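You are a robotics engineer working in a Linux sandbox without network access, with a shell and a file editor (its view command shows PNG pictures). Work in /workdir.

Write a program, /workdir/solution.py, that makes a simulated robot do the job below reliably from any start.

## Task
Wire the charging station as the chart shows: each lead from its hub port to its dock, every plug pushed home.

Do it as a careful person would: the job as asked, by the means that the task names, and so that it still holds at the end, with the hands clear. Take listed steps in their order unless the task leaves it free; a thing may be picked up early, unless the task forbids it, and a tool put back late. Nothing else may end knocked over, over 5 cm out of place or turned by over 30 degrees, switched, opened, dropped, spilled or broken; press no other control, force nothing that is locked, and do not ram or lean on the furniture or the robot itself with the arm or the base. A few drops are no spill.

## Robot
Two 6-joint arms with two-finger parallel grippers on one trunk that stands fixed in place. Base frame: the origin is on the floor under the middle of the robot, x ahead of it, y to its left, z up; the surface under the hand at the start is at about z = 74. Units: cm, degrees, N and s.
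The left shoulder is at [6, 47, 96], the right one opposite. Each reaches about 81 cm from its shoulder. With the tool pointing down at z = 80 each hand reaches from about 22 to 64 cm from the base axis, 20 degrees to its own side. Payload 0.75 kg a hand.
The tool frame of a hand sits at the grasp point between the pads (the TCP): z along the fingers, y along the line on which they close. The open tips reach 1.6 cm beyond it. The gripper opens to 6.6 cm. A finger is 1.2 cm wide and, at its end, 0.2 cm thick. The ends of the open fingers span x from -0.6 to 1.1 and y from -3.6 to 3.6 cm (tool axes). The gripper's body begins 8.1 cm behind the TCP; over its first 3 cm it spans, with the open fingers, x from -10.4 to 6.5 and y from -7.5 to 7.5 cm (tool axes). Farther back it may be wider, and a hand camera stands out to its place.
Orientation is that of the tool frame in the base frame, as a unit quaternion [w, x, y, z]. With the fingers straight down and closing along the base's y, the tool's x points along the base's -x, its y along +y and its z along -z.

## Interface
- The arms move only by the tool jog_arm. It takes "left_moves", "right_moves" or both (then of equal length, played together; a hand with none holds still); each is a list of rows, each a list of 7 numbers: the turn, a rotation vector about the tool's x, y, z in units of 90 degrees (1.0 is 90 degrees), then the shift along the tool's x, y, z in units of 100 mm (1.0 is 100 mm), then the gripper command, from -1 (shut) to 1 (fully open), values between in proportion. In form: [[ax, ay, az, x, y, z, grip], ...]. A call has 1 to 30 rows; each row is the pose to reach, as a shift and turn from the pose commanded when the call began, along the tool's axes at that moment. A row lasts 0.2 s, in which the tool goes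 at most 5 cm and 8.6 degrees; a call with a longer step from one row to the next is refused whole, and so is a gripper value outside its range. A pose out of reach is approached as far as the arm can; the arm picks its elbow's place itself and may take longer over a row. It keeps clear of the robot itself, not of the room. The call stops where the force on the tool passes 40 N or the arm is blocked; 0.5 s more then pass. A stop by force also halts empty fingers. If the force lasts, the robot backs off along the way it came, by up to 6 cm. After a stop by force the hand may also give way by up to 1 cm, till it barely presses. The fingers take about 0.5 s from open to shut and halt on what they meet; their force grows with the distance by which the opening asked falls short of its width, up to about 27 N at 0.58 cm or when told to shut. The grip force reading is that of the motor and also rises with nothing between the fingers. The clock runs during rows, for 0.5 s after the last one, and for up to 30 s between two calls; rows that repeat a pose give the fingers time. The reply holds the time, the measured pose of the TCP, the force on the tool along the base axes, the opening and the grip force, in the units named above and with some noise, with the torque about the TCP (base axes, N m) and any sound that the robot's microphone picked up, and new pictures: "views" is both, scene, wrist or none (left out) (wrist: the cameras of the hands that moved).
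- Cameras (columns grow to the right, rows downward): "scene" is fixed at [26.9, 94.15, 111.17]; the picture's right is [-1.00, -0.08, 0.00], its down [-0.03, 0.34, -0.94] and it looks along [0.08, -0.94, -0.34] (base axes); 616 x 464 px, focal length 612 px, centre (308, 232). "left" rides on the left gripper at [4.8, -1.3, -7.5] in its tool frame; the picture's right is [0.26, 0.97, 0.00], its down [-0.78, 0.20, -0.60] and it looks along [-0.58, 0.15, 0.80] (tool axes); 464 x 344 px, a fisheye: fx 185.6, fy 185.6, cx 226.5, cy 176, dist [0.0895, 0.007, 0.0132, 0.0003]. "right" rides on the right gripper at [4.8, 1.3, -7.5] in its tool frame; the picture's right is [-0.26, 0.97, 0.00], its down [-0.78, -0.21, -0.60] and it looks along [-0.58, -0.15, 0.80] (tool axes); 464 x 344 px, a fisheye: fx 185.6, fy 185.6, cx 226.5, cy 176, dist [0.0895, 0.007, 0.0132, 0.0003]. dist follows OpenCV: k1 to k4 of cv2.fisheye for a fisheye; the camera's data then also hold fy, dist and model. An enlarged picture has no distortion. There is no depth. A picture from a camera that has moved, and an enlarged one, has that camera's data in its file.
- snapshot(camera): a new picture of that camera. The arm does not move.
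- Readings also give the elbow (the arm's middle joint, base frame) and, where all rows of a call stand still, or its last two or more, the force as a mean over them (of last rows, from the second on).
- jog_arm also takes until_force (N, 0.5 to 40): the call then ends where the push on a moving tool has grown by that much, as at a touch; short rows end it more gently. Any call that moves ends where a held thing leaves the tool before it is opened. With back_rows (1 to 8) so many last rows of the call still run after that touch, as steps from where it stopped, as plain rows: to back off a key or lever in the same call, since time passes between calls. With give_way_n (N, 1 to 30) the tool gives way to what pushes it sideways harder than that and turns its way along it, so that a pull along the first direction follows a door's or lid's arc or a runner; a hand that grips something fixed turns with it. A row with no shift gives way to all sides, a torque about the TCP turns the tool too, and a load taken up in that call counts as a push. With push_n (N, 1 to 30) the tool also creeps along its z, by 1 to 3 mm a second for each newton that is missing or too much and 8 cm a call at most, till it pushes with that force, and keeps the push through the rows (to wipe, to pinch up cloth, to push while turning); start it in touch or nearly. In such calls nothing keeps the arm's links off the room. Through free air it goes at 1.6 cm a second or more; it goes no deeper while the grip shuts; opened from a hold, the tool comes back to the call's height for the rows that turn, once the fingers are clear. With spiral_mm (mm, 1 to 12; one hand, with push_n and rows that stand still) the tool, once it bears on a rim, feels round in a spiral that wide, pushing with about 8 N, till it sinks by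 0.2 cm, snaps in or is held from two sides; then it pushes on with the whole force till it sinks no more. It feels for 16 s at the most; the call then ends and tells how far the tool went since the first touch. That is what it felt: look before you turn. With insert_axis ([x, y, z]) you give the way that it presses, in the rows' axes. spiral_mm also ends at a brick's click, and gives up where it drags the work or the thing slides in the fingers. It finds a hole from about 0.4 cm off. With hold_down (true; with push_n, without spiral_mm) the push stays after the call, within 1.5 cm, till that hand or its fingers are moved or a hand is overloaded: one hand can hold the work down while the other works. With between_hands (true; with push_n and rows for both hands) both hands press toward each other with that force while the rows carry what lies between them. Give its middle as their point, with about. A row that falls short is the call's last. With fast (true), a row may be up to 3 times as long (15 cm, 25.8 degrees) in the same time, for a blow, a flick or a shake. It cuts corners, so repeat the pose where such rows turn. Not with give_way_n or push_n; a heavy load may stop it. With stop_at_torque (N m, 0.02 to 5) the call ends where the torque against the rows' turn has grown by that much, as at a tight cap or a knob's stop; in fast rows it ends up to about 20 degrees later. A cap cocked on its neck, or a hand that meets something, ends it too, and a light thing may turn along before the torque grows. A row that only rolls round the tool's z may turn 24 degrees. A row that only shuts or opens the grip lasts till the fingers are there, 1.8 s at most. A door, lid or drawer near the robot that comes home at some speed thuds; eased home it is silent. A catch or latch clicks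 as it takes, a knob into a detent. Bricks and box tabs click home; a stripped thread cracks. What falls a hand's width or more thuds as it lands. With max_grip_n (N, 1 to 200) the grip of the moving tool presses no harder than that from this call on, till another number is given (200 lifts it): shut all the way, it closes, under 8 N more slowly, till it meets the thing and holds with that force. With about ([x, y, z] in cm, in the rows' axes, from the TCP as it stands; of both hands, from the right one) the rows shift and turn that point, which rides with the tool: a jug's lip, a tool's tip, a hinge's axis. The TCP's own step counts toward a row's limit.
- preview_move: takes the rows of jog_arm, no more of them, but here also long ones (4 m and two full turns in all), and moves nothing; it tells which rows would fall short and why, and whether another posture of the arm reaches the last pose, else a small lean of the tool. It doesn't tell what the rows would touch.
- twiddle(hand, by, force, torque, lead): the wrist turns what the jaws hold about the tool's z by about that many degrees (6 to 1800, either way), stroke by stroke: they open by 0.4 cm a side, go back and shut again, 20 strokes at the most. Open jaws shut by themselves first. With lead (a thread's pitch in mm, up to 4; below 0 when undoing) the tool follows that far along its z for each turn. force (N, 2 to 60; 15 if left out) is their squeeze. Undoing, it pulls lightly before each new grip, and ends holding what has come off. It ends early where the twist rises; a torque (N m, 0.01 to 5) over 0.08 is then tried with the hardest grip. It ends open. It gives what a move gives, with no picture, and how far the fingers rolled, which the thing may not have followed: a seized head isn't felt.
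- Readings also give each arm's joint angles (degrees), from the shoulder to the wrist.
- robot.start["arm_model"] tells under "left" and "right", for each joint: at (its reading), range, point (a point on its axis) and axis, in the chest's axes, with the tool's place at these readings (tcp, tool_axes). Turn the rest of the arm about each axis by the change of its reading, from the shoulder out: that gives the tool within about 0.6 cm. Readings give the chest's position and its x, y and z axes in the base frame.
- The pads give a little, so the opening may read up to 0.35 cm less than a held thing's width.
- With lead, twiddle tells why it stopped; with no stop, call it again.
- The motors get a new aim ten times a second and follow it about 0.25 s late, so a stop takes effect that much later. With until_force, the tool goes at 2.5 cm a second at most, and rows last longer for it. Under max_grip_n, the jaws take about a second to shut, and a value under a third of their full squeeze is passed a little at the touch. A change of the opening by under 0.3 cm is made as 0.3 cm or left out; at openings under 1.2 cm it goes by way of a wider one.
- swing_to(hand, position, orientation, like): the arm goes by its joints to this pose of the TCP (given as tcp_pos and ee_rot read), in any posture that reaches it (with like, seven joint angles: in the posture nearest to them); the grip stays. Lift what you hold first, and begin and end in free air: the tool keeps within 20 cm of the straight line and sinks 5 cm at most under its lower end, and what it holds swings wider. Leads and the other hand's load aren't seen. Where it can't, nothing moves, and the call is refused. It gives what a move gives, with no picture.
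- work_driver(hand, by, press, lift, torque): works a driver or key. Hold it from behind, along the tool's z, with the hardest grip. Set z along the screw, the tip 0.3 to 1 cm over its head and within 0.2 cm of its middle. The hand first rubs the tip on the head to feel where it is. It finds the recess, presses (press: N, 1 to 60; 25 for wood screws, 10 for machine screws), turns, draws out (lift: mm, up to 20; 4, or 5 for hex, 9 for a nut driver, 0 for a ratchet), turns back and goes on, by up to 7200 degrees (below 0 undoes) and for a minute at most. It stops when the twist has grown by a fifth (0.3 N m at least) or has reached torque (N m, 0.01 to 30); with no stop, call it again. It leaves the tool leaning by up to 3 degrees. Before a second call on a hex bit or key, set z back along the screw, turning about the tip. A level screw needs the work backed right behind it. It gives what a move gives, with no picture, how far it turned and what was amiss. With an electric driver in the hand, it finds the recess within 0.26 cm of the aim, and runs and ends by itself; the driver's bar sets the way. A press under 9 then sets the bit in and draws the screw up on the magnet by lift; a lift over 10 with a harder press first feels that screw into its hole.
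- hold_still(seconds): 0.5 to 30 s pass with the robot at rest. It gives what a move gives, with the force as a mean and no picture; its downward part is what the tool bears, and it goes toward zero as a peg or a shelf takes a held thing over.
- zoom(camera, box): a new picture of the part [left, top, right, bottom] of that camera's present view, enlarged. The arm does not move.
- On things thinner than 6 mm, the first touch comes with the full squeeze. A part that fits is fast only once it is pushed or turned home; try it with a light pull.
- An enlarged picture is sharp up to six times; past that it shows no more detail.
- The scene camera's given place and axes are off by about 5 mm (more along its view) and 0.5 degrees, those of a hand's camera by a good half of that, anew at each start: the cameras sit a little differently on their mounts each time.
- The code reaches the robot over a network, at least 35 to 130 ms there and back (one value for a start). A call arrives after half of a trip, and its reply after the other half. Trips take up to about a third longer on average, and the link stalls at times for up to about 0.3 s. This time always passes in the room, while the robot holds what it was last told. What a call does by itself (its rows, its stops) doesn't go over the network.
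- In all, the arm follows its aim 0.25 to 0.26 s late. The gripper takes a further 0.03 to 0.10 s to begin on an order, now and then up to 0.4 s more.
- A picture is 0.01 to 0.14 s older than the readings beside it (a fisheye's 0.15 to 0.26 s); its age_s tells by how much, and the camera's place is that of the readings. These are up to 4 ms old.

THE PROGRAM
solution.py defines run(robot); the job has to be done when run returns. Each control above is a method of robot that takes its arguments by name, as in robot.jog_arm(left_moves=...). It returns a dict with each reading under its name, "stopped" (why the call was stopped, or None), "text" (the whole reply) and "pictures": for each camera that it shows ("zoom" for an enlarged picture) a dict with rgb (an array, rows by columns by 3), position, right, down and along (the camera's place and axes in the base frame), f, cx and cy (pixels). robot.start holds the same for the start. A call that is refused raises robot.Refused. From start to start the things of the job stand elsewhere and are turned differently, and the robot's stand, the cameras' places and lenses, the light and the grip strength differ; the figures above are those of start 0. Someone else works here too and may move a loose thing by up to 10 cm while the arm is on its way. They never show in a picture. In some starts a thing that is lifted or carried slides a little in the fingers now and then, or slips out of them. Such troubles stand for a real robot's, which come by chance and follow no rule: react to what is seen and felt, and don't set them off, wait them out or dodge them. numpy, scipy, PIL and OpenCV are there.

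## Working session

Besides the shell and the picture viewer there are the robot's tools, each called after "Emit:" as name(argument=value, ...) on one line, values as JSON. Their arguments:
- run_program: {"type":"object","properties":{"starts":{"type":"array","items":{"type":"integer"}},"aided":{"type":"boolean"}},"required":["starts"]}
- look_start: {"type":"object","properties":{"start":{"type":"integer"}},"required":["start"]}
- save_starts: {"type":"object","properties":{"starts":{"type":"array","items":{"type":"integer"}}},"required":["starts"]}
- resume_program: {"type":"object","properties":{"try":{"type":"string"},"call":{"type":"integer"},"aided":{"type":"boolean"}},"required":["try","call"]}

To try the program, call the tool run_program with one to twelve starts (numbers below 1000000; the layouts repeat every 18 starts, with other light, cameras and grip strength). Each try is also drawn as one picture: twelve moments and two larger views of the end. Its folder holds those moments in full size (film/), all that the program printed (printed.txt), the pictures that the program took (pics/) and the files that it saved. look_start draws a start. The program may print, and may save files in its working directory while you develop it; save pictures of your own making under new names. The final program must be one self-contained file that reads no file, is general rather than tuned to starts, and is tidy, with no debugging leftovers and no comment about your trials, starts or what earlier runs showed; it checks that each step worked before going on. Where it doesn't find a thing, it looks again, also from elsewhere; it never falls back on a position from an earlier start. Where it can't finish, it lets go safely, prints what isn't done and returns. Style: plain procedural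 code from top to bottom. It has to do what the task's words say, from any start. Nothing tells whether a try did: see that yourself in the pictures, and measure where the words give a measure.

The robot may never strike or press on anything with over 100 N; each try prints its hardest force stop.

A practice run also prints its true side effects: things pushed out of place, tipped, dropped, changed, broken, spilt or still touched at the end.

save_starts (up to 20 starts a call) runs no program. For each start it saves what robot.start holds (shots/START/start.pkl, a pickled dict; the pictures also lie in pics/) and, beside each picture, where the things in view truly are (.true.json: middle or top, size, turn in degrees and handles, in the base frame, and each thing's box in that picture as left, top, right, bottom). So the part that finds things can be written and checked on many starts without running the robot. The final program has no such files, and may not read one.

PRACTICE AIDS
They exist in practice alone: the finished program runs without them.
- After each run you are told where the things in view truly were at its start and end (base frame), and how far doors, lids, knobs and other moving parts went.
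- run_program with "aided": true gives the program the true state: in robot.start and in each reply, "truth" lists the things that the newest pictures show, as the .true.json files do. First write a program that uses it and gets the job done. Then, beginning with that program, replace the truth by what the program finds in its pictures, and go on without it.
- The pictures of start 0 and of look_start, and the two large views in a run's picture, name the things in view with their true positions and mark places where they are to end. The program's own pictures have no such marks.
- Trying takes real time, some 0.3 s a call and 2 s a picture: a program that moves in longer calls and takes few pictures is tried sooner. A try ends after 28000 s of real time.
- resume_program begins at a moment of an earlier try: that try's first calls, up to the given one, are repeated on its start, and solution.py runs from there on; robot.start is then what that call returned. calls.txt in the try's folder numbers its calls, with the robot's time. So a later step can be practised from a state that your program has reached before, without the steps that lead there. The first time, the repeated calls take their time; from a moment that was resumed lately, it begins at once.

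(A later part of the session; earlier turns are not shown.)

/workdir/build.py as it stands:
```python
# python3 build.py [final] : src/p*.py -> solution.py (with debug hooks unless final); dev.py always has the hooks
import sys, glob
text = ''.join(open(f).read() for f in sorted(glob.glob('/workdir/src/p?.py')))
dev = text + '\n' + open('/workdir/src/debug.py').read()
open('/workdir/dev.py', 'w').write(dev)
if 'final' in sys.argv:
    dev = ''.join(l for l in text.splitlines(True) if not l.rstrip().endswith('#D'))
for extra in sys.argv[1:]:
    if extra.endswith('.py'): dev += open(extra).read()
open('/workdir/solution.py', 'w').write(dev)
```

View /workdir/v/a.png

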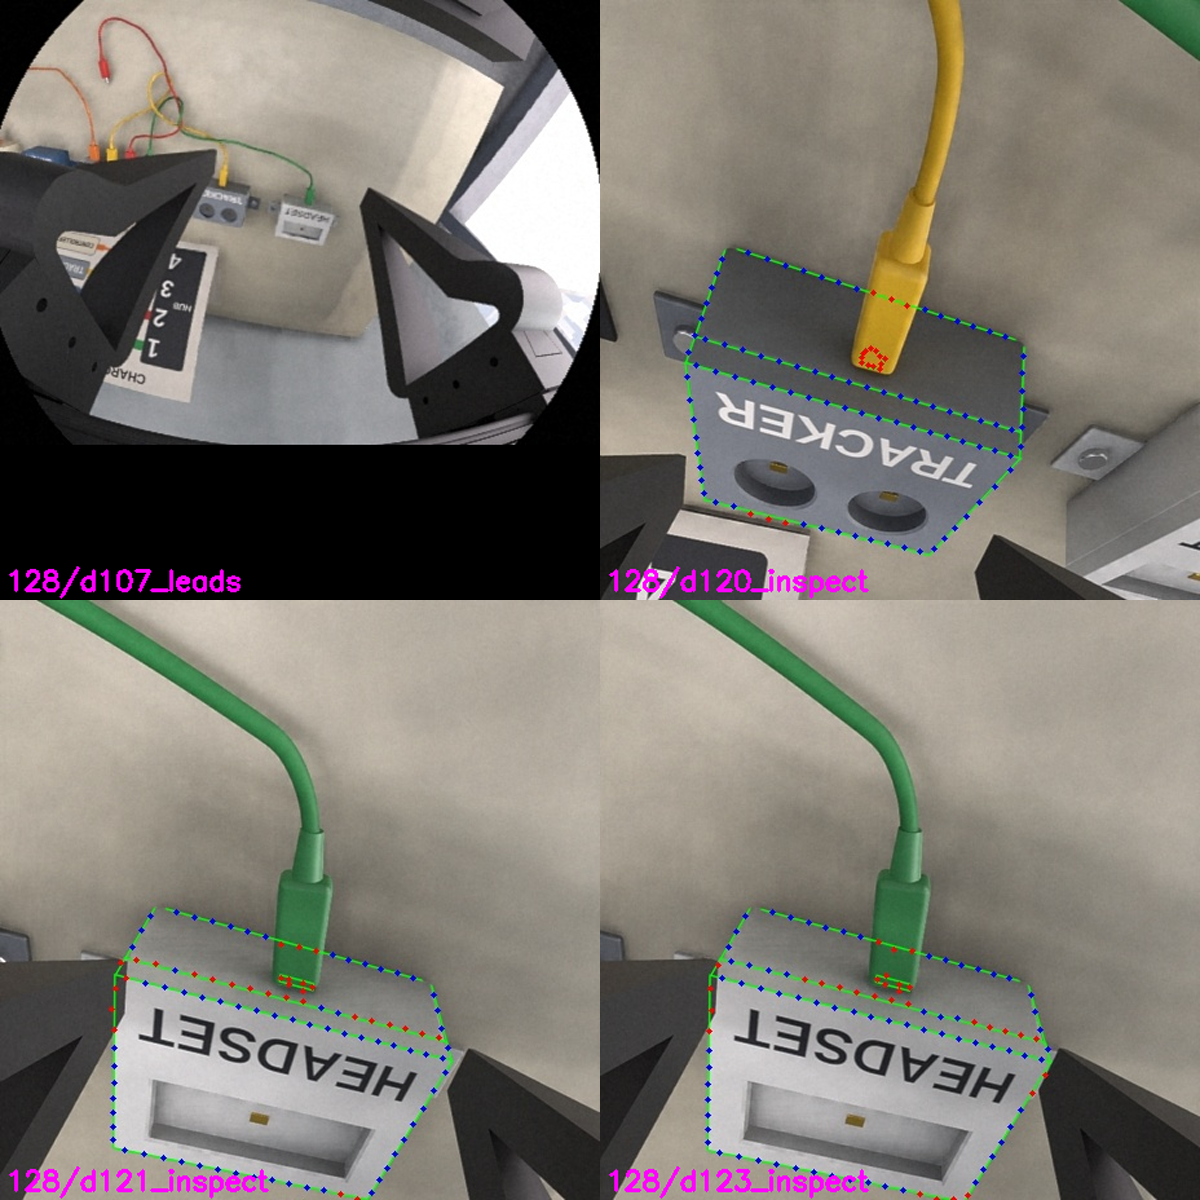

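```bash
cd /workdir && cp -r src src_v11 && python3 build.py final && python3 -m py_compile solution.py && wc -l solution.py && awk 'length>140' solution.py | wc -l && awk '{print length}' solution.py | sort -n | tail -3 && (python3 -m pyflakes solution.py 2>&1 | head); grep -n -E "note\(|show\(|mark\(|squeeze|_LOG|save_log|redraw|keep\(|trace\(|draw_|open\(|pickle|truth" solution.py; sed -n 1,370p solution.py
```

```text
1711 solution.py
0
134
134
140
python3.13: No module named pyflakes
"""Wire the charging station as its chart shows.

The hand cameras find the hub, the docks and the chart. Each plug is then picked off the table,
lined up with its port by eye and pushed home. Lengths are in cm, angles in degrees, forces in N.
"""
from functools import partial
from itertools import product
from types import SimpleNamespace

import cv2
import numpy as np
from scipy.ndimage import gaussian_filter, gaussian_filter1d, map_coordinates
from scipy.optimize import least_squares, linear_sum_assignment
from scipy.spatial.transform import Rotation

TABLE = 74.0
UP = np.array([0.0, 0.0, 1.0])

# The arm: its links, and for each joint the half width of its friction band, the usual offset
# of that band from the command, and its stiffness in N m per degree.
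UPPER_ARM, FOREARM, HAND_LENGTH, CRANK = 30.594, 30.0, 20.0, 11.31
FRICTION = np.array([0.15, 0.78, 0.28, 0.22, 0.15, 0.15])
SAG = np.array([0.0, 0.68, 0.0, 0.0, 0.3, 0.0])
STIFFNESS = np.array([1.47, 4.6, 3.8, 1.17, 5.0, 0.15])
LOWEST, HIGHEST = np.array([[-170, -100, 14, -170, -100, -174], [170, 69.7, 175, 170, 125, 174]])
WAIST_GIVE = 6.9
FULL_GAP = 6.6
GENTLE_GRIP, FULL_GRIP = 8, 200
# A finger in the tool frame, with y counted from its pad: the outline of its tip as the hand
# camera sees it, and its whole hull.
FINGERTIP = np.array([(1.08, 1.03, 0), (0.82, 0.16, 1.6), (0.82, 0, 1.6), (-0.19, 0, 1.6), (-0.75, 0.15, 0)])
FINGER = np.vstack([FINGERTIP, [(-2.7, 0.68, -5.5), (-2.7, 3, -5.5), (2.6, 0.55, -3.9), (2.4, 2.7, -3.7),
                                (3.1, 0.75, -5.5), (3.1, 3, -5.5), (2.7, 0.75, -6.6), (2.7, 3, -6.6)]])
FINGER_POINTS = np.vstack([np.linspace(a, b, 9) for a in FINGERTIP for b in FINGER])

# A plug's frame sits at the front of its body, with x toward the tip. Bodies are length, width
# and height; ports are half width and half height.
BODY = dict(wide=(2.8, 1.7, 1.0), slim=(2.8, 1.3, 0.9), barrel=(2.8, 1.15, 1.15), cable=(1.0, 0.5, 0.5))
BODY.update({kind + ' on edge': (length, height, width) for kind, (length, width, height) in BODY.items() if width > height})
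TIP = dict(wide=0.9, slim=0.6, barrel=1.0)
PORT = dict(wide=(0.663, 0.289), slim=(0.48, 0.181), barrel=(0.325, 0.325))
PORT_HEIGHT = 2.4
FACE = 0.1
HUB_PORTS = (6.0, 2.0, -2.0, -6.0)
DOCK_KINDS = ['slim', 'barrel']

# For each lead its hue, and the mix of red, green and blue that sets it off from grey.
HUE = dict(red=356.0, orange=22.0, yellow=48.0, green=142.0)
TINT = dict(red=(1, -0.7, -0.3), orange=(1, -0.3, -0.7), yellow=(0.6, 0.4, -1), green=(-0.8, 1, -0.2))

MOST_TRIES = 14


class Setback(Exception):
    """A step did not work out; the hands are cleared and it may be tried again."""


class OutOfReach(Setback):
    """The arm was not moved, as it would have fallen short."""


# ---------------------------------------------------------------- geometry

def turn(axes, angles):
    return Rotation.from_euler(axes, angles, degrees=True).as_matrix()


def rotvec(R):
    return Rotation.from_matrix(R).as_rotvec(degrees=True)


def from_rotvec(v):
    return Rotation.from_rotvec(v, degrees=True).as_matrix()


def angle_between(R0, R1):
    return np.linalg.norm(rotvec(R0.T @ R1))


def heading_of(R):
    return np.degrees(np.arctan2(R[1, 0], R[0, 0]))


def tool_axes(pitch, heading=0.0):
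    """The tool pointing down, with the fingers tipped forward by pitch."""
    return turn('ZY', [heading, 180 - pitch])


def blend(start, end, share):
    (p0, R0), (p1, R1) = start, end
    return p0 + (p1 - p0) * share, R0 @ from_rotvec(rotvec(R0.T @ R1) * share)


def unit(v):
    return v / (np.linalg.norm(v, axis=-1, keepdims=True) + 1e-9)


def robust(misfit):
    """Misfits made to count for less and less beyond 1."""
    return np.sign(misfit) * np.sqrt(np.log1p(misfit ** 2))


# ---------------------------------------------------------------- arms

def joints_for(hand, p, R):
    wrist = p - HAND_LENGTH * R[:, 2] - hand.shoulder
    elbow = np.arccos(np.clip((wrist @ wrist - UPPER_ARM ** 2 - FOREARM ** 2) / (2 * UPPER_ARM * FOREARM), -1, 1))
    lift = (np.arctan2(np.hypot(wrist[0], wrist[1]), wrist[2])
            - np.arctan2(FOREARM * np.sin(elbow), UPPER_ARM + FOREARM * np.cos(elbow)))
    waist, lift, elbow = np.degrees([np.arctan2(wrist[1], wrist[0]), lift, elbow])
    rest = Rotation.from_matrix(turn('ZY', [waist, lift + elbow]).T @ R).as_euler('ZYZ', degrees=True)
    return np.r_[waist, lift - CRANK, elbow + CRANK, rest]


def pose_for(hand, q):
    forearm = turn('ZY', [q[0], q[1] + q[2]])
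    R = forearm @ turn('ZYZ', q[3:])
    upper_arm = turn('ZY', [q[0], q[1] + CRANK])
    return hand.shoulder + UPPER_ARM * upper_arm[:, 2] + FOREARM * forearm[:, 2] + HAND_LENGTH * R[:, 2], R


def leeway(hand, p, R):
    """Roughly how many degrees the arm has left at this read pose before a limit, a straight wrist,
    or the gripper's body meeting the robot's own platform."""
    q = joints_for(hand, p, R)
    off_platform = p[0] - 9.5 * R[0, 2] + 0.4 * (p[2] - TABLE) - 24.6 - 1.5 * abs(R[0, 1]) - 3 * max(R[0, 0], 0)
    return min(70 - q[1], (q[2] - 20) / 2, 170 - q[2], (120 - abs(q[3])) / 3,
               (q[4] - 10) / 2, (122 - q[4]) / 2, (170 - abs(q[5])) / 2, 3 * off_platform)


def joint_bend(hand, q, force):
    """By how much each joint gives way under a force on the tool."""
    p = pose_for(hand, q)[0]
    levers = np.array([pose_for(hand, q + step)[0] - p for step in 0.01 * np.eye(6)]) / 0.01
    return np.degrees(levers @ force) / 100 / STIFFNESS


def take_reading(hand, reply):
    w, x, y, z = reply[hand.side + '_ee_rot']
    hand.pos = np.array(reply[hand.side + '_tcp_pos'], float)
    hand.read = Rotation.from_quat([x, y, z, w]).as_matrix()
    hand.joints = list(reply[hand.side + '_joint angles'])
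    hand.force = np.array(reply[hand.side + '_contact_force'], float)
    hand.gap = reply[hand.side + '_finger_gap']


def new_hand(robot, side):
    """The state of one hand. Its tool is truly turned by lean from where it is read, and its
    camera truly sits off by mount; both are measured from pictures."""
    shoulder = np.add(robot.start['chest position'], robot.start['arm_model'][side]['point'][1])
    hand = SimpleNamespace(robot=robot, side=side, sign=1 if side == 'left' else -1, shoulder=shoulder,
                           opening=FULL_GAP, sag=SAG.copy(), lean=np.eye(3), usual_lean=np.eye(3),
                           mount=np.zeros(3), heard=set())
    hand.perch = np.array([37.0, 29.0 * hand.sign, TABLE + 31])
    take_reading(hand, robot.start)
    hand.aim = hand.pos, hand.read
    hand.lens = robot.start['pictures'][side]
    hand.camera_at = hand.read.T @ (hand.lens['position'] - hand.pos)
    hand.camera_axes = hand.read.T @ axes_of(hand.lens)
    return hand


def true_axes(hand):
    return hand.read @ hand.lean


def play(hand, poses, preview=False, **options):
    """Command these poses one after the other. A stop, or a pose out of reach, raises a Setback."""
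    path = [hand.aim]
    for pose in poses:
        last = path[-1]
        count = int(max(np.linalg.norm(pose[0] - last[0]) / 4.8, angle_between(last[1], pose[1]) / 8.3)) + 1
        path += [blend(last, pose, (k + 1) / count) for k in range(count)]
    for first in range(1, len(path), 30):
        p0, R0 = hand.aim
        part = path[first:first + 30]
        rows = [[*(rotvec(R0.T @ R) / 90), *(R0.T @ (p - p0) / 10), 2 * hand.opening / FULL_GAP - 1] for p, R in part]
        moves = {hand.side + '_moves': np.array(rows).tolist()}
        if preview and 'fall short' in hand.robot.preview_move(**moves)['text']:
            raise OutOfReach('the arm cannot reach there')
        follow(hand, hand.robot.jog_arm(**moves, **options, views='none'), part[-1])


def follow(hand, reply, aim):
    """Take in what a move toward this aim has reported."""
    take_reading(hand, reply)
    hand.heard |= {sound for sound in ('snap', 'pop') if sound in reply['text']}
    hand.aim = aim
    if reply['stopped'] or 'now the measured' in reply['text']:
        hand.aim = hand.pos, hand.read
        raise Setback(reply['stopped'] or 'the arm fell short')


def anchor(hand):
    """Give the present aim in absolute terms, so that errors of the relative moves do not add up."""
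    p, R = hand.aim
    x, y, z, w = Rotation.from_matrix(R).as_quat().tolist()
    follow(hand, hand.robot.swing_to(hand=hand.side, position=p.tolist(), orientation=[w, x, y, z], like=hand.joints), hand.aim)


def path_to(hand, goal, step):
    """Joint angles from here to the goal: along a straight line, unless that would flip the wrist,
    and in steps that are not too long for the tool or for a joint."""
    q = np.array([joints_for(hand, *blend((hand.pos, hand.read), goal, share)) for share in np.linspace(0, 1, 41)])
    if np.abs(np.diff(q, axis=0)).max() > 15 or q[:, 4].min() < min(12, q[0, 4], q[-1, 4]) - 1:
        q = np.linspace(q[0], q[-1], 41)
    least = max(np.linalg.norm(goal[0] - hand.pos) / step, angle_between(hand.read, goal[1]) / 7) / 40
    rows = np.r_[0, np.cumsum(np.maximum((np.abs(np.diff(q, axis=0)) / [6, 6, 7, 12, 12, 12]).max(1), least + 1e-9))]
    marks = np.linspace(0, rows[-1], int(rows[-1]) + 2)
    return np.column_stack([np.interp(marks, rows, angles) for angles in q.T])


def go(hand, p, R, step=3.5, rest=0):
    """Bring the tool to a pose. Each joint is aimed past its friction, whose band is learned on the way."""
    goal = np.asarray(p, float), R @ hand.lean.T
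    q = path_to(hand, goal, step)
    way = np.sign(np.diff(q, axis=0))
    aims = np.where(np.ptp(q, axis=0) < 0.06, joints_for(hand, *hand.aim), q[1:] - hand.sag + way * FRICTION).clip(LOWEST, HIGHEST)
    play(hand, [pose_for(hand, aim) for aim in [*aims] + [aims[-1]] * rest], preview=len(aims) > 4 or leeway(hand, *goal) < 3)
    reached = joints_for(hand, hand.pos, hand.read)
    offset = reached - aims[-1]
    moved = (reached - q[-2]) * way[-1] > 0.15
    hand.sag = np.where(moved, 0.4 * hand.sag + 0.6 * (offset + way[-1] * FRICTION),
                        np.clip(hand.sag, offset - FRICTION, offset + FRICTION)).clip(-2, 2)


def press(hand, p, R, force):
    """Tense the arm at a pose so that the tool presses along this force, as far as the waist allows."""
    R = R @ hand.lean.T
    q = joints_for(hand, p, R)
    way = np.sign(joints_for(hand, p + 0.1 * unit(force), R) - q)
    aim = np.clip(q - hand.sag + way * FRICTION + joint_bend(hand, q, force), LOWEST, HIGHEST)
    waist = joints_for(hand, hand.pos, hand.read)[0]
    aim[0] = np.clip(aim[0], waist - WAIST_GIVE, waist + WAIST_GIVE)
    play(hand, [pose_for(hand, aim)])


def relax(hand):
    play(hand, [pose_for(hand, joints_for(hand, hand.pos, hand.read) - hand.sag)] * 2)


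def lower(hand, p, R):
    """Let the tool down the last bit to a pose in short steps, and stop where it meets something."""
    for height in (0.8, 0.4, 0):
        sag = hand.sag
        go(hand, p + height * UP, R, step=0.5)
        held_up = hand.pos[2] > p[2] + height + 0.15 and hand.force[2] > 6
        if held_up or (height == 0 and hand.force[2] > 3):
            hand.sag = sag
            relax(hand)
            return


def try_going(hand, p, R, **pace):
    """Go to a pose if that is within reach, and tell whether it was."""
    try:
        go(hand, p, R, **pace)
    except OutOfReach:
        return False
    return True


def set_fingers(hand, opening, force=FULL_GRIP):
    hand.opening = opening
    play(hand, [hand.aim] * 3, max_grip_n=force)


# ---------------------------------------------------------------- cameras

def axes_of(camera):
    u, _, vt = np.linalg.svd(np.column_stack([camera['right'], camera['down'], camera['along']]))
    return u @ vt


def fisheye_radius(angle, dist):
    return angle * np.polyval([*dist[::-1], 1], angle ** 2)


def project(pic, points):
    v = (np.asarray(points, float) - pic.at) @ pic.axes
    if pic.dist is None:
        scale = 1 / np.maximum(v[..., 2], 0.1)
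    else:
        radius = np.hypot(v[..., 0], v[..., 1]) + 1e-9
        scale = fisheye_radius(np.arctan2(radius, v[..., 2]), pic.dist) / radius
    return pic.centre + pic.f * scale[..., None] * v[..., :2]


def rays(pic, pixels):
    v = (np.asarray(pixels, float) - pic.centre) / pic.f
    radius = np.linalg.norm(v, axis=-1, keepdims=True) + 1e-9
    if pic.dist is None:
        angle = np.arctan(radius)
    else:
        angles = np.linspace(0, 1.6, 800)
        angle = np.interp(radius, fisheye_radius(angles, pic.dist), angles)
    return np.concatenate([np.sin(angle) * v / radius, np.cos(angle)], -1) @ pic.axes.T


def sample(image, pixels, outside=0):
    pixels = pixels.astype(np.float32)
    return cv2.remap(image.astype(np.float32), pixels[..., 0], pixels[..., 1], cv2.INTER_LINEAR,
                     borderValue=(outside,) * 3)


def camera_model(hand, lens, at, axes):
    """A camera that is read at this place, put where it truly is."""
    fix = true_axes(hand) @ hand.read.T
    return SimpleNamespace(at=hand.pos + fix @ (at - hand.pos) + true_axes(hand) @ hand.mount, axes=fix @ axes,
                           f=lens['f'], centre=np.array([lens['cx'], lens['cy']]),
                           dist=lens['dist'] if lens.get('model') == 'fisheye' else None)


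def on_finger(points, gap, side):
    return (points + [0, gap / 2, 0]) * [1, side, 1]


def develop(hand, shot):
    """A picture with its true camera, its colours balanced, and masks of the leads and the fingers."""
    pic = camera_model(hand, shot, shot['position'], axes_of(shot))
    pic.raw = shot['rgb'].astype(np.float32)
    some = pic.raw[::4, ::4].reshape(-1, 3)
    grey = some[(some.max(1) > 70) & (some.max(1) < 250) & (np.ptp(some, axis=1) < 0.3 * some.max(1))]
    cast = np.median(grey / grey.mean(1, keepdims=True), 0) if len(grey) > 100 else np.ones(3, np.float32)
    pic.rgb = pic.raw / cast
    hue, saturation, value = cv2.split(cv2.cvtColor(cv2.GaussianBlur(pic.rgb, (0, 0), 0.8) / 255, cv2.COLOR_RGB2HSV))
    chroma = saturation * value
    apart = {colour: np.abs((hue - h + 180) % 360 - 180) for colour, h in HUE.items()}
    nearest = np.min(list(apart.values()), 0)
    pic.lead, pic.strength = {}, {}
    for colour in HUE:
        mask = (apart[colour] <= nearest) & (nearest < 35) & (chroma > 0.035)
        vivid = chroma[mask & (saturation > 0.4) & (chroma > 0.08)]
        usual = np.percentile(vivid, 75) if len(vivid) > 30 else 0.4
        pic.strength[colour] = mask * (saturation + chroma / usual)
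        pic.lead[colour] = (pic.strength[colour] > 0.82) & (saturation > 0.2)
    pic.finger = {}
    for side in (-1, 1):
        corners = project(pic, hand.pos + on_finger(FINGER, hand.gap, side) @ true_axes(hand).T)
        pic.finger[side] = np.zeros(hue.shape, np.uint8)
        cv2.fillConvexPoly(pic.finger[side], cv2.convexHull(corners.clip(-5000, 5000).astype(np.int32)), 1)
    leads = (np.any(list(pic.lead.values()), 0) & (chroma > 0.18)).astype(np.uint8)
    leads = cv2.morphologyEx(leads, cv2.MORPH_OPEN, np.ones((3, 3), np.uint8))
    pic.hidden = cv2.dilate(leads | pic.finger[-1] | pic.finger[1], np.ones((7, 7), np.uint8))
    return pic


def wide_view(hand):
    return develop(hand, hand.robot.snapshot(camera=hand.side)['pictures'][hand.side])


def close_view(hand, size, *points):
    """An enlarged picture of a square of that many pixels, centred on these points."""
    camera = camera_model(hand, hand.lens, hand.pos + hand.read @ hand.camera_at, hand.read @ hand.camera_axes)
    limit = np.array(hand.lens['rgb'].shape[1::-1]) - size
    corner = np.clip(project(camera, points).mean(0) - size / 2, 0, limit)
    reply = hand.robot.zoom(camera=hand.side, box=np.r_[corner, corner + size].tolist())
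    return develop(hand, reply['pictures']['zoom'])


# ---------------------------------------------------------------- fitting edge models

def chain(points, facing, dark=0):
    """Edges through these points, each as start, end, the way its face looks, and whether
    the dark side is known (1 or -1 for the side)."""
    return [[*a, *b, *facing, dark] for a, b in zip(points, points[1:])]


def port_edges(kind, y=0.0):
    w, h = PORT[kind]
```

```bash
cd /workdir && sed -n 370,690p solution.py
```

```text
    w, h = PORT[kind]
    if kind == 'barrel':
        rim = [(1.023 * w * np.cos(a), 1.023 * h * np.sin(a)) for a in np.linspace(0, 2 * np.pi, 13)]
    else:
        rim = [(-w, -h), (w, -h), (w, h), (-w, h), (-w, -h)]
    return chain([(0, y + a, b) for a, b in rim], (-1, 0, 0), -1)


def box_edges(kind):
    """The hub (kind 'wide') or a dock, seen from the middle of its ports, with x into the box."""
    front = (-1, 0, 0)
    if kind == 'wide':
        edges = chain([(0.09, -8.44, -2.23), (0.09, 8.44, -2.23)], front)
        edges += chain([(0.09, -8.8, -1.93), (0.09, -8.8, 1.62), (0.09, 8.8, 1.62), (0.09, 8.8, -1.93)], front)
        edges += chain([(6.59, -8.44, 1.57), (6.59, 8.44, 1.57)], UP)
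        for y in (-8.94, 8.94):
            edges += chain([(0.6, y, 1.57), (6.1, y, 1.57)], UP)
        for y in HUB_PORTS:
            edges += port_edges(kind, y)
        return np.array(edges)
    edges = chain([(0.15, -4.2, -2.5), (0.15, 4.2, -2.5)], front)
    edges += chain([(0.07, -4.5, 0.91), (0.07, 4.5, 0.91)], front)
    edges += chain([(x, y, 1.76) for x, y in [(0.07, -4.5), (0.07, 4.5), (6.64, 4.5), (6.64, -4.5), (0.07, -4.5)]], UP)
    for y in (-4.48, 4.48):
        edges += chain([(0.12, y, -2.3), (0.07, y, 1.76)], front)
    return np.array(edges + port_edges(kind))


def visible_pieces(pic, edges, p, R):
    """Cut the edges that face the camera into pieces of some 14 pixels: starts, ends, dark sides."""
    eye = (pic.at - p) @ R
    pieces = []
    for edge in edges:
        a, b, facing = edge[:3], edge[3:6], edge[6:9]
        if unit(eye - (a + b) / 2) @ facing > 0.15:
            length = max(np.linalg.norm(project(pic, p + R @ a) - project(pic, p + R @ b)), 6)
            cuts = np.linspace(1.5 / length, 1 - 1.5 / length, int(np.clip(round(length / 14), 1, 60)) + 1)
            pieces += [[*(a + (b - a) * s), *(a + (b - a) * t), edge[9]] for s, t in zip(cuts, cuts[1:])]
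    pieces = np.reshape(pieces, (-1, 7))
    return pieces[:, :3], pieces[:, 3:6], pieces[:, 6]


def find_steps(pic, a, b, dark, reach):
    """Look across each piece for a step in colour: its pixel, the way across, and its strength."""
    normal = unit((b - a) @ [[0, 1], [-1, 0]])
    offsets = np.arange(-reach - 3, reach + 3.01, 0.5)
    along = a[:, None] + (b - a)[:, None] * ((np.arange(8) + 0.5) / 8)[:, None]
    grid = along[:, :, None] + normal[:, None, None] * offsets[:, None]
    profile = sample(pic.raw, grid.reshape(-1, len(offsets), 2)).reshape(len(a), 8, -1, 3).mean(1)
    slope = 2 * gaussian_filter1d(profile, 1.6 if reach < 5 else 2.4, axis=1, order=1)[:, 5:-5]
    offsets, known = offsets[5:-5], dark[:, None] != 0
    size = np.where(known, np.maximum(slope.sum(2) * dark[:, None] / 3 ** 0.5, 0), np.linalg.norm(slope, axis=2))
    peak = (size >= np.roll(size, 1, 1)) & (size >= np.roll(size, -1, 1))
    merit = np.where(known, size, np.minimum(size, 10)) * np.exp(-0.5 * (offsets / reach) ** 2) * peak
    k = merit.argmax(1).clip(1, len(offsets) - 2)
    before, top, after = (size[np.arange(len(a)), k + d] for d in (-1, 0, 1))
    shift = offsets[k] + 0.25 * np.clip((before - after) / np.minimum(before - 2 * top + after, -1e-6), -1, 1)
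    pixels = (a + b) / 2 + normal * shift[:, None]
    inside = ((pixels > 5) & (pixels < np.array(pic.raw.shape[1::-1]) - 6)).all(1)
    return pixels, normal, top * inside


def fit_edges(pic, edges, p0, R0, reaches, doubt=(3, 3, 3, 2, 2, 2), unseen=1.0):
    """Fit an edge model to a picture, from a guess that is good to about doubt (three turns, three shifts).
    Gives its pose and the share of its edges that were found, in which hidden ones weigh unseen."""
    def pose(x):
        return p0 + x[3:], from_rotvec(x[:3]) @ R0

    def misfit(x):
        p, R = pose(x)
        return ((project(pic, p + (a + b) / 2 @ R.T) - pixels) * normal).sum(1) * weight

    def cost(x):
        return np.r_[robust(misfit(x) * 5 / reach), x / doubt]

    x = np.zeros(6)
    for reach in reaches:
        p, R = pose(x)
        a, b, dark = visible_pieces(pic, edges, p, R)
        if len(a) < 6:
            return p0, R0, 0.0
        pixels, normal, strength = find_steps(pic, project(pic, p + a @ R.T), project(pic, p + b @ R.T), dark, reach)
        seen = sample(pic.hidden, pixels[None], 1)[0] == 0
        weight = np.clip((strength - 0.5) / 2, 0, 1) * np.where(dark != 0, 1.5, 1) * seen
        x = least_squares(cost, x, x_scale=[3, 3, 3, 1, 1, 1], max_nfev=25).x
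    found = (np.abs(misfit(x)) < weight) * np.minimum(weight, 1)
    return *pose(x), np.average(found, weights=(1 + 3 * np.abs(dark)) * np.where(seen, 1, unseen))


def calibrate_camera(hand):
    """Find where the camera sits from where the open fingertips appear."""
    R = true_axes(hand)
    pic = close_view(hand, 180, hand.pos + 1.2 * R[:, 2])
    pic.hidden[:] = 0
    edges = [edge for side in (-1, 1) for edge in chain(on_finger(FINGERTIP, hand.gap, side), -UP, side)]
    p, _, score = fit_edges(pic, np.array(edges), hand.pos, R, (30, 20, 12, 6, 3), doubt=[0.02] * 3 + [0.6] * 3)
    shift = R.T @ (hand.pos - p)
    if score < 0.6 or np.linalg.norm(shift) > 1.2:
        return False
    hand.mount += shift
    return True


# ---------------------------------------------------------------- hub and docks

def edge_maps(pic):
    """For each of twelve directions, how near each pixel is to an edge that runs across it."""
    smooth = cv2.GaussianBlur(pic.raw, (0, 0), 1.2)
    gx, gy = cv2.Sobel(smooth, -1, 1, 0) / 8, cv2.Sobel(smooth, -1, 0, 1) / 8
    xx, yy, xy = (gx * gx).sum(2), (gy * gy).sum(2), (gx * gy).sum(2)
    strength = np.clip((np.sqrt(xx + yy) - 0.7) / 2, 0, 1) * (1 - pic.hidden)
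    angle = np.arctan2(2 * xy, xx - yy)
    disc = cv2.getStructuringElement(cv2.MORPH_ELLIPSE, (7, 7))
    maps = [strength * np.clip(4 * np.cos(angle - k * np.pi / 6) - 3, 0, 1) for k in range(12)]
    return np.array([cv2.GaussianBlur(cv2.dilate(cv2.GaussianBlur(m, (0, 0), 1.2), disc), (0, 0), 1.5) for m in maps])


def find_port(pic, p, R, kind, radius):
    """The clearest port-shaped patch on a box's face within radius of p, and how clear it is."""
    steps = np.arange(-int((radius + 1.2) * 30), int((radius + 1.2) * 30) + 1) / 30
    y, z = np.meshgrid(steps, steps)
    pixels = project(pic, p + y[..., None] * R[:, 1] + z[..., None] * R[:, 2])
    face = sample(cv2.GaussianBlur(pic.raw, (0, 0), 0.7), pixels)
    seen = (sample(pic.hidden, pixels, 1) == 0).astype(np.float32)
    a, b = np.meshgrid(np.arange(-33, 34) / 30, np.arange(-33, 34) / 30)
    w, h = PORT[kind]
    outside = np.hypot(a, b) - w if kind == 'barrel' else np.maximum(np.abs(a) - w, np.abs(b) - h)

    def statistics(region):
        kernel = region.astype(np.float32) / region.sum()
        share = cv2.filter2D(seen, -1, kernel) + 1e-6
        mean = cv2.filter2D(face * seen[..., None], -1, kernel) / share[..., None]
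        square = cv2.filter2D((face ** 2).sum(2) * seen, -1, kernel) / share
        return mean, np.maximum(square - (mean ** 2).sum(2), 0), share

    hole, hole_spread, hole_share = statistics(outside < -0.03)
    rim, rim_spread, rim_share = statistics((outside > 0.06) & (outside < 0.3))
    clear = np.linalg.norm(rim - hole, axis=2) / np.sqrt(rim_spread + 0.3 * hole_spread + 9)
    clear *= (hole_share > 0.6) & (rim_share > 0.5) & (np.hypot(y, z) < radius)
    best = np.unravel_index(clear.argmax(), clear.shape)
    return p + y[best] * R[:, 1] + z[best] * R[:, 2], clear[best]


def plainness(pic, kind, places, R):
    """For a box at each of these places, the share of its front and of the rim of its top that is of one colour."""
    half, height = (8.4, 1.57) if kind == 'wide' else (4.1, 1.76)
    across = np.linspace(-half, half, 25)
    front = list(product([FACE], across, (-1.9, -1.3, -0.7, 0.6)))
    rim = [*product(np.linspace(0.8, 6, 10), (-half, half), [height]), *product([6.15], across, [height])]
    smooth, share = cv2.GaussianBlur(pic.raw, (0, 0), 1), 1.0
    for points in (front, rim):
        pixels = project(pic, places[:, None] + np.array(points) @ R.T)
        colours, seen = sample(smooth, pixels), sample(pic.hidden, pixels, 1) == 0
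        usual = np.ma.median(np.ma.array(colours, mask=np.dstack([~seen] * 3)), axis=1, keepdims=True).filled(0)
        alike = np.linalg.norm(colours - usual, axis=2) < 12 + 0.12 * np.linalg.norm(usual, axis=2)
        share = share * ((alike & seen).sum(1) + 1) / (seen.sum(1) + 1)
    return share


def fit_box(pic, kind, p, R):
    """Fit a box from a rough guess. A shadow may draw a dock off, so it is fitted again from where its port shows."""
    poses = [fit_edges(pic, box_edges(kind), p, R, (10, 6, 3, 2))]
    if kind != 'wide':
        p, R, _ = poses[0]
        poses.append(fit_edges(pic, box_edges(kind), find_port(pic, p, R, kind, 0.6)[0], R, (3, 2)))
    fits = [SimpleNamespace(kind=kind, p=p, R=R, score=found * plainness(pic, kind, p[None], R)[0]) for p, R, found in poses]
    return max(fits, key=lambda fit: fit.score)


def find_boxes(pic, kinds, centre, half_depth, half_width, most):
    """Try the edges of these kinds of box at all places round centre. Gives the best fits, best first."""
    maps = edge_maps(pic)
    places = centre + np.stack(np.meshgrid(np.arange(-half_depth, half_depth, 0.3), np.arange(-half_width, half_width, 0.3),
                                           [-1.0, 0.0, 1.0]), -1).reshape(-1, 3)
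    guesses = []
    for kind, heading in product(kinds, (-10, -5, 0, 5, 10)):
        R = turn('z', heading)
        a, b, dark = visible_pieces(pic, box_edges(kind), centre, R)
        run = project(pic, centre + b @ R.T) - project(pic, centre + a @ R.T)
        way = np.round(np.arctan2(run[:, 1], run[:, 0]) * 12 / np.pi + 6).astype(int) % 12
        pixels = np.round(project(pic, places[:, None] + (a + b) / 2 @ R.T)).astype(int)
        inside = pixels.clip(0, np.array(maps.shape[:0:-1]) - 1)
        hits = maps[way, inside[..., 1], inside[..., 0]] * (inside == pixels).all(2)
        scores = np.average(hits, axis=1, weights=1 + 3 * np.abs(dark))
        best = np.argsort(-scores)[:600]
        guesses += [(score, p, R) for score, p in zip(scores[best] * plainness(pic, kind, places[best], R) ** 0.5, places[best])]
    seeds = []
    for _, p, R in sorted(guesses, key=lambda guess: -guess[0]):
        near = [np.linalg.norm(p - q) for q, _ in seeds]
        if len(seeds) < most and min(near, default=9) > 0.7 and sum(d < 3 for d in near) < 3:
            seeds.append((p, R))
    fits = [fit_box(pic, kind, p, R) for p, R in seeds for kind in kinds]
    return sorted((fit for fit in fits if fit.R[2, 2] > 0.97 and abs(fit.p[2] - centre[2]) < 3), key=lambda fit: -fit.score)


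def straighten(hand, p, R, axes):
    """A box was seen at p and R but truly has these axes: correct the hand's lean, and give p anew."""
    fix = axes @ R.T
    hand.lean = hand.read.T @ fix @ true_axes(hand)
    return hand.pos + fix @ (p - hand.pos)


def port_clearness(pic, box):
    across = HUB_PORTS if box.kind == 'wide' else [0]
    return min(find_port(pic, box.p + y * box.R[:, 1], box.R, box.kind, 0.15)[1] for y in across)


def dock_label(pic, p, R):
    """The strip of a dock's top that bears its name, seen square on."""
    y, x = np.meshgrid(np.linspace(4.2, -4.2, 196), np.linspace(2.6, 0.4, 52))
    return sample(pic.rgb, project(pic, p + np.stack([x, y, np.full_like(x, 1.76)], -1) @ R.T))


# ---------------------------------------------------------------- the chart

def chart_bars(pic, row_x):
    """For each colour the longest bar behind the row, as the rays to its left and its right end."""
    bars = {}
    for colour, mask in pic.lead.items():
        count, labels = cv2.connectedComponents(mask.astype(np.uint8))
        longest = 20
        for k in range(1, count):
            pixels = np.argwhere(labels == k)[:, ::-1]
            if len(pixels) < 25:
                continue
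            middle = pixels.mean(0)
            way = np.linalg.eigh(np.cov(pixels.T))[1][:, 1]
            along, across = (pixels - middle) @ way, (pixels - middle) @ [-way[1], way[0]]
            ray = rays(pic, middle)
            behind = pic.at[0] + ray[0] * (TABLE - pic.at[2]) / min(ray[2], -0.01) > row_x + 10
            if behind and np.ptp(along) > max(longest, 4 * np.ptp(across)):
                longest = np.ptp(along)
                ends = rays(pic, middle + np.outer([along.min(), along.max()], way))
                bars[colour] = ends[np.argsort(-np.arctan2(ends[:, 1], ends[:, 0]))]
    return bars


def chart_rows(pic, bars):
    """For each colour the hub port that its bar starts from, counted from 0, and the label that it leads to."""
    ends = np.array(list(bars.values()))
    ranks = np.argsort(np.argsort(-ends[..., 2], axis=0), axis=0)
    sheet = np.stack([np.tile([0.0, 1.0], (len(bars), 1)), ranks], -1).reshape(-1, 2)
    pixels = project(pic, pic.at + ends).reshape(-1, 2)
    warp = cv2.findHomography(sheet, pixels)[0]
    if warp is None or np.abs(cv2.perspectiveTransform(sheet[None], warp)[0] - pixels).max() > 6:
        return None
    rows = {}
    for colour, (port, line) in zip(bars, ranks):
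        grid = np.stack(np.meshgrid(np.linspace(0.97, 1.76, 234), line + np.linspace(-0.34, 0.34, 78)), -1)
        label = cv2.perspectiveTransform(grid, warp)
        if label.min() < 0 or label.max() > len(pic.rgb):
            return None
        rows[colour] = port, sample(pic.rgb, label)
    return rows


def likeness(on_chart, on_dock):
    """How well a dock's name matches a label on the chart, up to 1."""
    label, name = (cv2.GaussianBlur(patch.mean(2), (0, 0), 1.5) for patch in (on_chart, on_dock))
    return max(cv2.matchTemplate(label, cv2.resize(name, None, fx=scale, fy=scale), cv2.TM_CCOEFF_NORMED).max()
               for scale in np.arange(0.88, 1.13, 0.03))


# ---------------------------------------------------------------- plugs

def plug_pattern(pic, middle, zoom, kind, heading):
    """A plug's shape as the camera sees it, in weights that sum to 1 over the plug and to -1 over a rim round it."""
    def drawn(points):
        pixels = project(pic, middle + np.array(points) @ turn('z', heading).T) - project(pic, middle)
        return np.round(16 * (40 + zoom * pixels)).astype(np.int32)

    shape = np.zeros((81, 81), np.uint8)
    corners = np.array(list(product((-0.5, 0.5), repeat=3))) * (np.array(BODY[kind]) - 0.3)
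    cv2.fillConvexPoly(shape, cv2.convexHull(drawn(corners)), 1, shift=4)
    cv2.line(shape, *drawn([(-1.4, 0, 0), (-2.9, 0, 0)]), 1, 4, shift=4)
    rim = cv2.dilate(shape, cv2.getStructuringElement(cv2.MORPH_ELLIPSE, (11, 11))) - cv2.dilate(shape, np.ones((3, 3)))
    cv2.line(rim, *drawn([(-2.0, 0, 0), (-3.5, 0, 0)]), 0, 9, shift=4)
    return (shape / shape.sum() - rim / rim.sum()).astype(np.float32)


def match_plug(pic, colour, middle, kinds):
    """The plug that best explains a patch of colour: its rough pose, and how well each kind matches there."""
    centre, zoom = project(pic, middle), 10 * np.linalg.norm(middle - pic.at) / pic.f
    grid = centre + np.stack(np.meshgrid(np.arange(-55, 56), np.arange(-55, 56)), -1) / zoom
    patch = sample(pic.strength[colour], grid)
    unknown = sample(np.any([*pic.lead.values(), *pic.finger.values()], 0) & ~pic.lead[colour], grid, 1)
    patch = np.maximum(np.clip(1.5 * patch / patch[50:61, 50:61].max() - 0.25, 0, 1), 0.4 * unknown)
    headings = np.arange(-180, 180, 6)
    scores = np.array([[cv2.matchTemplate(patch, plug_pattern(pic, middle, zoom, kind, heading), cv2.TM_CCORR)
                        for heading in headings] for kind in kinds])
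    _, k, row, column = np.unravel_index(scores.argmax(), scores.shape)
    ray, R = rays(pic, centre + np.array([column - 15, row - 15]) / zoom), turn('z', headings[k])
    middle = pic.at + ray * (middle[2] - pic.at[2]) / ray[2]
    return SimpleNamespace(p=middle + 1.4 * R[:, 0], R=R, middle=middle, match=dict(zip(kinds, scores.max((1, 2, 3)))),
                           score=scores.max(), distance=np.linalg.norm(middle - pic.at))


def distinct(spots, apart):
    """The best of each group of spots that lie together, best first."""
    kept = []
    for spot in sorted(spots, key=lambda spot: 0.003 * spot.distance - spot.score):
        if all(np.linalg.norm(spot.middle - other.middle) > apart for other in kept):
            kept.append(spot)
    return kept


def spot_plugs(pic, job, low, high, level):
    """What looks like a plug of the job's lead, between two corners of a level plane."""
    x, y = np.meshgrid(np.arange(low[0], high[0], 0.1), np.arange(low[1], high[1], 0.1))
    plane = np.stack([x, y, np.full_like(x, level)], -1)
    top = (sample(pic.lead[job.colour], project(pic, plane)) > 0.5).astype(np.uint8)
    thickness = 0.2 * cv2.distanceTransform(cv2.morphologyEx(top, cv2.MORPH_CLOSE, np.ones((3, 3))), cv2.DIST_L2, 5)
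    spots = []
    while thickness.max() > 0.8 and len(spots) < 8:
        thickest = plane[np.unravel_index(thickness.argmax(), thickness.shape)]
        spots.append(match_plug(pic, job.colour, thickest, (job.kind, job.mate.kind)))
        for done, radius in ((thickest, 1.2), (spots[-1].middle, 2.5)):
            thickness[np.linalg.norm(plane - done, axis=2) < radius] = 0
    return distinct([spot for spot in spots if spot.score > 0.55], 2.0)
```

```bash
cd /workdir && sed -n 690,950p solution.py
```

```text
def lead_outline(pic, colour, ignore):
    """Points on the outline of a lead, to a fraction of a pixel, except where other things hide it."""
    mask = cv2.morphologyEx(pic.lead[colour].astype(np.uint8), cv2.MORPH_CLOSE, np.ones((3, 3)))
    contours = [c[:, 0] for c in cv2.findContours(mask, cv2.RETR_LIST, cv2.CHAIN_APPROX_NONE)[0] if len(c) > 40]
    others = np.any([pic.lead[c] for c in HUE if c != colour], 0).astype(np.uint8)
    others = cv2.dilate(cv2.morphologyEx(others, cv2.MORPH_OPEN, np.ones((5, 5))) | ignore, np.ones((7, 7)))
    points = np.vstack(contours + [np.zeros((1, 2), int)])[::2]
    points = points[(points.min(1) > 5) & (points.max(1) < len(mask) - 6) & (others[points[:, 1], points[:, 0]] == 0)]
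    gy, gx = np.gradient(gaussian_filter(mask.astype(np.float32), 2.0))
    outward = -unit(np.stack([gx, gy], -1)[points[:, 1], points[:, 0]])
    offsets = np.arange(-4, 4.01, 0.25)
    across = points[:, None] + offsets[:, None] * outward[:, None]
    tint = map_coordinates(gaussian_filter(pic.rgb @ TINT[colour], 0.7), [across[..., 1], across[..., 0]], order=1)
    drop = tint[:, :-4] - tint[:, 4:]
    weight = np.maximum(drop - 0.6 * drop.max(1, keepdims=True), 0) + 1e-9
    return points + outward * (weight @ offsets[2:-2] / weight.sum(1))[:, None]


def ray_gaps(eye, directions, starts, ends):
    """How near each ray comes to each line segment, and how far along the segment that is."""
    a, e = starts - eye, ends - starts
    ad, ed = directions @ a.T, directions @ e.T
    ee, ae, aa = (e * e).sum(1) - ed * ed, (a * e).sum(1) - ad * ed, (a * a).sum(1) - ad * ad
    t = np.clip(-ae / (ee + 1e-12), 0, 1)
    return np.sqrt(np.maximum(aa + 2 * t * ae + t * t * ee, 0)), t


def outline_misfit(eye, directions, shape):
    """By how much rays pass a plug, a rounded block with a cone behind it, and which of them go to its cable."""
    length, width, height = BODY[shape]
    rounding = 0.2
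    low, high = np.array([-length, -width / 2, -height / 2]) + rounding, np.array([0, width / 2, height / 2]) - rounding
    corners = np.array([[high[k] if i >> k & 1 else low[k] for k in range(3)] for i in range(8)])
    first, second = np.array([(i, i | bit) for i in range(8) for bit in (1, 2, 4) if not i & bit]).T
    gap = ray_gaps(eye, directions, corners[first], corners[second])[0].min(1)
    t0, t1 = (low - eye) / directions, (high - eye) / directions
    through = np.minimum(t0, t1).max(1) < np.maximum(t0, t1).min(1)
    body = np.where(through, -gap, gap) - rounding
    gap, t = (v[:, 0] for v in ray_gaps(eye, directions, np.array([[-length, 0, 0]]), np.array([[-length - 1, 0, 0]])))
    cone = gap - (0.38 - 0.11 * t)
    return np.minimum(body, cone), (t > 0.93) & (cone < body)


def fit_plug(pic, colour, shape, p0, R0, doubt, ignore):
    """Fit a plug to its outline, from a guess that is good to about doubt (three turns and three shifts
    in the plug's axes). Gives its pose, the length of outline that fits, and the share of it that does."""
    pixels = lead_outline(pic, colour, ignore)
    directions = rays(pic, pixels)
    near = np.linalg.norm(np.cross(p0 - 1.6 * R0[:, 0] - pic.at, directions), axis=1) < 2.9
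    pixels, directions = pixels[near], directions[near]
    if len(pixels) < 20:
        return SimpleNamespace(p=p0, R=R0, shape=shape, length=0.0, share=0.0)

    def pose(x):
        return p0 + R0 @ x[3:], R0 @ from_rotvec(x[:3])

    def misfit(x, used):
        p, R = pose(x)
        return outline_misfit((pic.at - p) @ R, directions[used] @ R, shape)

    x, every = np.zeros(6), slice(None)
    for scale in (0.2, 0.08, 0.04, 0.015):
        gaps, cable = misfit(x, every)
        used = ~cable & (gaps < 0.2 + 2.5 * scale)
        x = least_squares(lambda x: np.r_[0.3 * robust(misfit(x, used)[0] / scale), x / doubt], x, x_scale=doubt, max_nfev=20).x
    p, R = pose(x)
    gaps, cable = misfit(x, every)
    gaps = np.where(cable, np.inf, np.abs(gaps))
    good = (gaps < 0.025).sum()
    return SimpleNamespace(p=p, R=R, shape=shape, length=2.2 * good * np.linalg.norm(p - pic.at) / pic.f,
                           share=good / max((gaps < 0.6).sum(), 1))


# ---------------------------------------------------------------- reach

def grip_for(kind, pitch, back=1.6):
    """A plug's pose in the tool frame, held that far behind its front with the tips level with its underside."""
    R = tool_axes(pitch)
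    above = BODY[kind][2] / 2 - 0.5 * abs(np.sin(np.radians(pitch)))
    return FINGERTIP[2:4].mean(0) + R.T @ [back, 0, above], R.T


def tool_for(p, R, grip):
    axes = R @ grip[1].T
    return p - axes @ grip[0], axes


def room_at(hand, p, R, grip, lean=None):
    """The arm's leeway when it holds a plug at this pose, and just above it."""
    tool, axes = tool_for(p, R, grip)
    axes = axes @ (hand.lean if lean is None else lean).T
    return min(leeway(hand, tool, axes), leeway(hand, tool + 8 * UP, axes))


def best_pitch(room, liked=30, pitches=range(5, 50, 5)):
    """The pitch nearest to the liked one at which room(pitch) is ample, and that room."""
    return max(((pitch, room(pitch)) for pitch in pitches), key=lambda o: min(o[1], 6) - 0.04 * abs(o[0] - liked))


def rise(hand, height):
    if hand.pos[2] < height - 1:
        p, R = np.r_[hand.pos[:2], height], true_axes(hand)
        go(hand, p, R, step=2.5)


def park(hand):
    """Bring the open hand to its own side, high up, from where it overlooks the leads."""
    if np.linalg.norm(hand.pos - hand.perch) > 3:
        rise(hand, TABLE + 9)
        hand.opening, hand.lean = FULL_GAP, hand.usual_lean
        go(hand, hand.perch, tool_axes(-5))
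        anchor(hand)


def make_way(hands, worker):
    for hand in hands:
        if hand is not worker:
            park(hand)


def nearer(hands, y):
    return min(hands, key=lambda hand: abs(hand.shoulder[1] - y))


# ---------------------------------------------------------------- survey of the station

def look_down_on(hand, spot, offset, size):
    """Look at a place on the row from in front and above, or from as near to there as the arm gets."""
    for pull in range(25):
        shift = pull * unit((hand.shoulder - spot) * [1, 1, 0])
        pitch, room = best_pitch(lambda pitch: min(leeway(hand, spot + shift + at, tool_axes(pitch) @ hand.lean.T)
                                                   for at in (offset, [-3, 0, 0])))
        if room > 1:
            break
    go(hand, spot + shift + offset, tool_axes(pitch), rest=2)
    return close_view(hand, size, spot + [1.5, 0, 0])


def study(hands, hand, box, kinds):
    """Look at a box from near by, and from other sides if it is not plain to see. Notes its place and
    the hand's lean there, and tells if it is a box."""
    make_way(hands, hand)
    size, half_width, seeds = (210, 7, 10) if kinds == ['wide'] else (160, 3.5, 5)
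    best = least = 0.42
    for offset in ([-3, 0, 11], [-6, 2 * hand.sign, 12], [-8, -2 * hand.sign, 10]):
        pic = look_down_on(hand, box.p, offset, size)
        fit = max(find_boxes(pic, kinds, box.p, 3.5, half_width, seeds), default=None,
                  key=lambda fit: fit.score + 0.05 * min(port_clearness(pic, fit), 8))
        if fit and fit.score > best and port_clearness(pic, fit) > 3:
            best, box.kind, box.label = fit.score, fit.kind, dock_label(pic, fit.p, fit.R)
            box.p = box.at[hand.side] = straighten(hand, fit.p, fit.R, np.eye(3))
            box.lean[hand.side] = hand.lean
        if best > 0.72:
            break
    return best > least


def new_box(p):
    return SimpleNamespace(p=np.r_[p[:2], TABLE + PORT_HEIGHT], at={}, lean={})


def find_hub(hands):
    for x, y in [(x, y) for x in (52, 44, 60) for y in (6, -8, 20, -22)]:
        hand, spot = nearer(hands, y), np.array([x, y, TABLE + PORT_HEIGHT])
        make_way(hands, hand)
        pic = look_down_on(hand, spot, [-7, 0, 17], 230)
        fits = find_boxes(pic, ['wide'], spot, 10, 13, 8)
        if fits and fits[0].score > 0.4:
            hub = new_box(fits[0].p)
            if study(hands, hand, hub, ['wide']):
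                return hub
    raise Setback('the hub was not found')


def find_docks(hands, hub):
    """Walk along the row on both sides of the hub, and again in other steps while docks are missing."""
    docks = []
    for first_step, stride in ((20, 15), (16, 10)):
        for way in (1, -1):
            y = hub.p[1] + way * first_step
            while abs(y) < 62 and len(docks) < len(HUB_PORTS):
                hand, spot = nearer(hands, y), np.r_[hub.p[0], y, TABLE + PORT_HEIGHT]
                make_way(hands, hand)
                pic = look_down_on(hand, spot, [-5, 0, 15], 190)
                fits = find_boxes(pic, DOCK_KINDS, spot, 5, 9, 7)
                y += way * stride
                for fit in sorted(fits, key=lambda fit: way * fit.p[1] // 8 - fit.score):
                    free = abs(fit.p[1] - hub.p[1]) > 12 and all(abs(fit.p[1] - dock.p[1]) > 8 for dock in docks)
                    if fit.score > 0.5 and free:
                        dock = new_box(fit.p)
                        if study(hands, nearer(hands, fit.p[1]), dock, DOCK_KINDS):
                            docks.append(dock)
                            y = dock.p[1] + way * stride
    if len(docks) < len(HUB_PORTS):
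        raise Setback('not all docks were found')
    return docks


def read_chart(hands, hub, docks):
    """For each lead's colour the number of its hub port, from 0, and its dock."""
    for y, pitch in ((8, 55), (-4, 55), (20, 50), (-18, 50), (6, 65), (6, 42)):
        hand = nearer(hands, y)
        make_way(hands, hand)
        rise(hand, TABLE + 18)
        go(hand, [hub.p[0] - 10, y, TABLE + 30], tool_axes(pitch), rest=2)
        middle = np.array([hub.p[0] + 23, y, TABLE + 13])
        for size in (250, 200):
            pic = close_view(hand, size, middle)
            bars = chart_bars(pic, hub.p[0])
            rows = chart_rows(pic, bars) if len(bars) == len(HUE) else None
            if rows:
                scores = np.array([[likeness(label, dock.label) for dock in docks] for _, label in rows.values()])
                lines, chosen = linear_sum_assignment(-scores)
                if np.sort(scores[lines, chosen])[1] > 0.72:
                    return {colour: (rows[colour][0], docks[k]) for colour, k in zip(rows, chosen)}
            if bars:
                middle = pic.at + np.mean([right for _, right in bars.values()], 0)
    raise Setback('the chart could not be read')


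def locate_port(job, hands):
    """Note where the job's port is for each of these hands, and how the hand leans there."""
    for hand in hands:
        job.port[hand.side] = job.box.at.get(hand.side, job.box.p) + job.across * job.axes[:, 1]
        job.lean[hand.side] = job.box.lean.get(hand.side, hand.usual_lean)


def new_job(hands, name, colour, box, across, axes):
    """The job of bringing a plug into the port that lies that far left of a box's middle."""
    job = SimpleNamespace(name=f'the {colour} lead in {name}', colour=colour, kind=box.kind, box=box, across=across,
                          axes=axes, p=box.p + across * axes[:, 1], edges=box_edges(box.kind), port={}, lean={},
                          home=False, righted=False, user=None, baffled=None, tries=0, turn=None,
                          spots=[], relays=None, laid_at=[], picked_at=[])
    job.edges[:, [1, 4]] -= across
    locate_port(job, hands)
    job.lever = {hand.side: abs(job.port[hand.side][1] - hand.shoulder[1]) for hand in hands}
    job.hands = [hand for hand in hands if job.lever[hand.side] <= max(min(job.lever.values()), 48)]
    return job


def plan_jobs(hands, hub, docks, wiring):
    """One job for each plug of each lead."""
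    boxes = [hub] + docks
    places = np.array([box.p for box in boxes])
    axes = turn('z', -np.degrees(np.arctan(np.polyfit(places[:, 1], places[:, 0], 1)[0])))
    jobs = []
    for colour, (number, dock) in sorted(wiring.items(), key=lambda item: item[1][0]):
        at_hub = new_job(hands, f'hub port {number + 1}', colour, hub, HUB_PORTS[number], axes)
        at_dock = new_job(hands, 'its dock', colour, dock, 0.0, axes)
        at_hub.mate, at_dock.mate = at_dock, at_hub
        jobs += [at_hub, at_dock]
    for job in jobs:
        job.boxes, job.jobs = boxes, jobs
    return jobs


# ---------------------------------------------------------------- where a plug can be taken

def axes_to_take(plug):
    """A plug's axes without their roll, and without their tilt unless it clearly stands nose down."""
```

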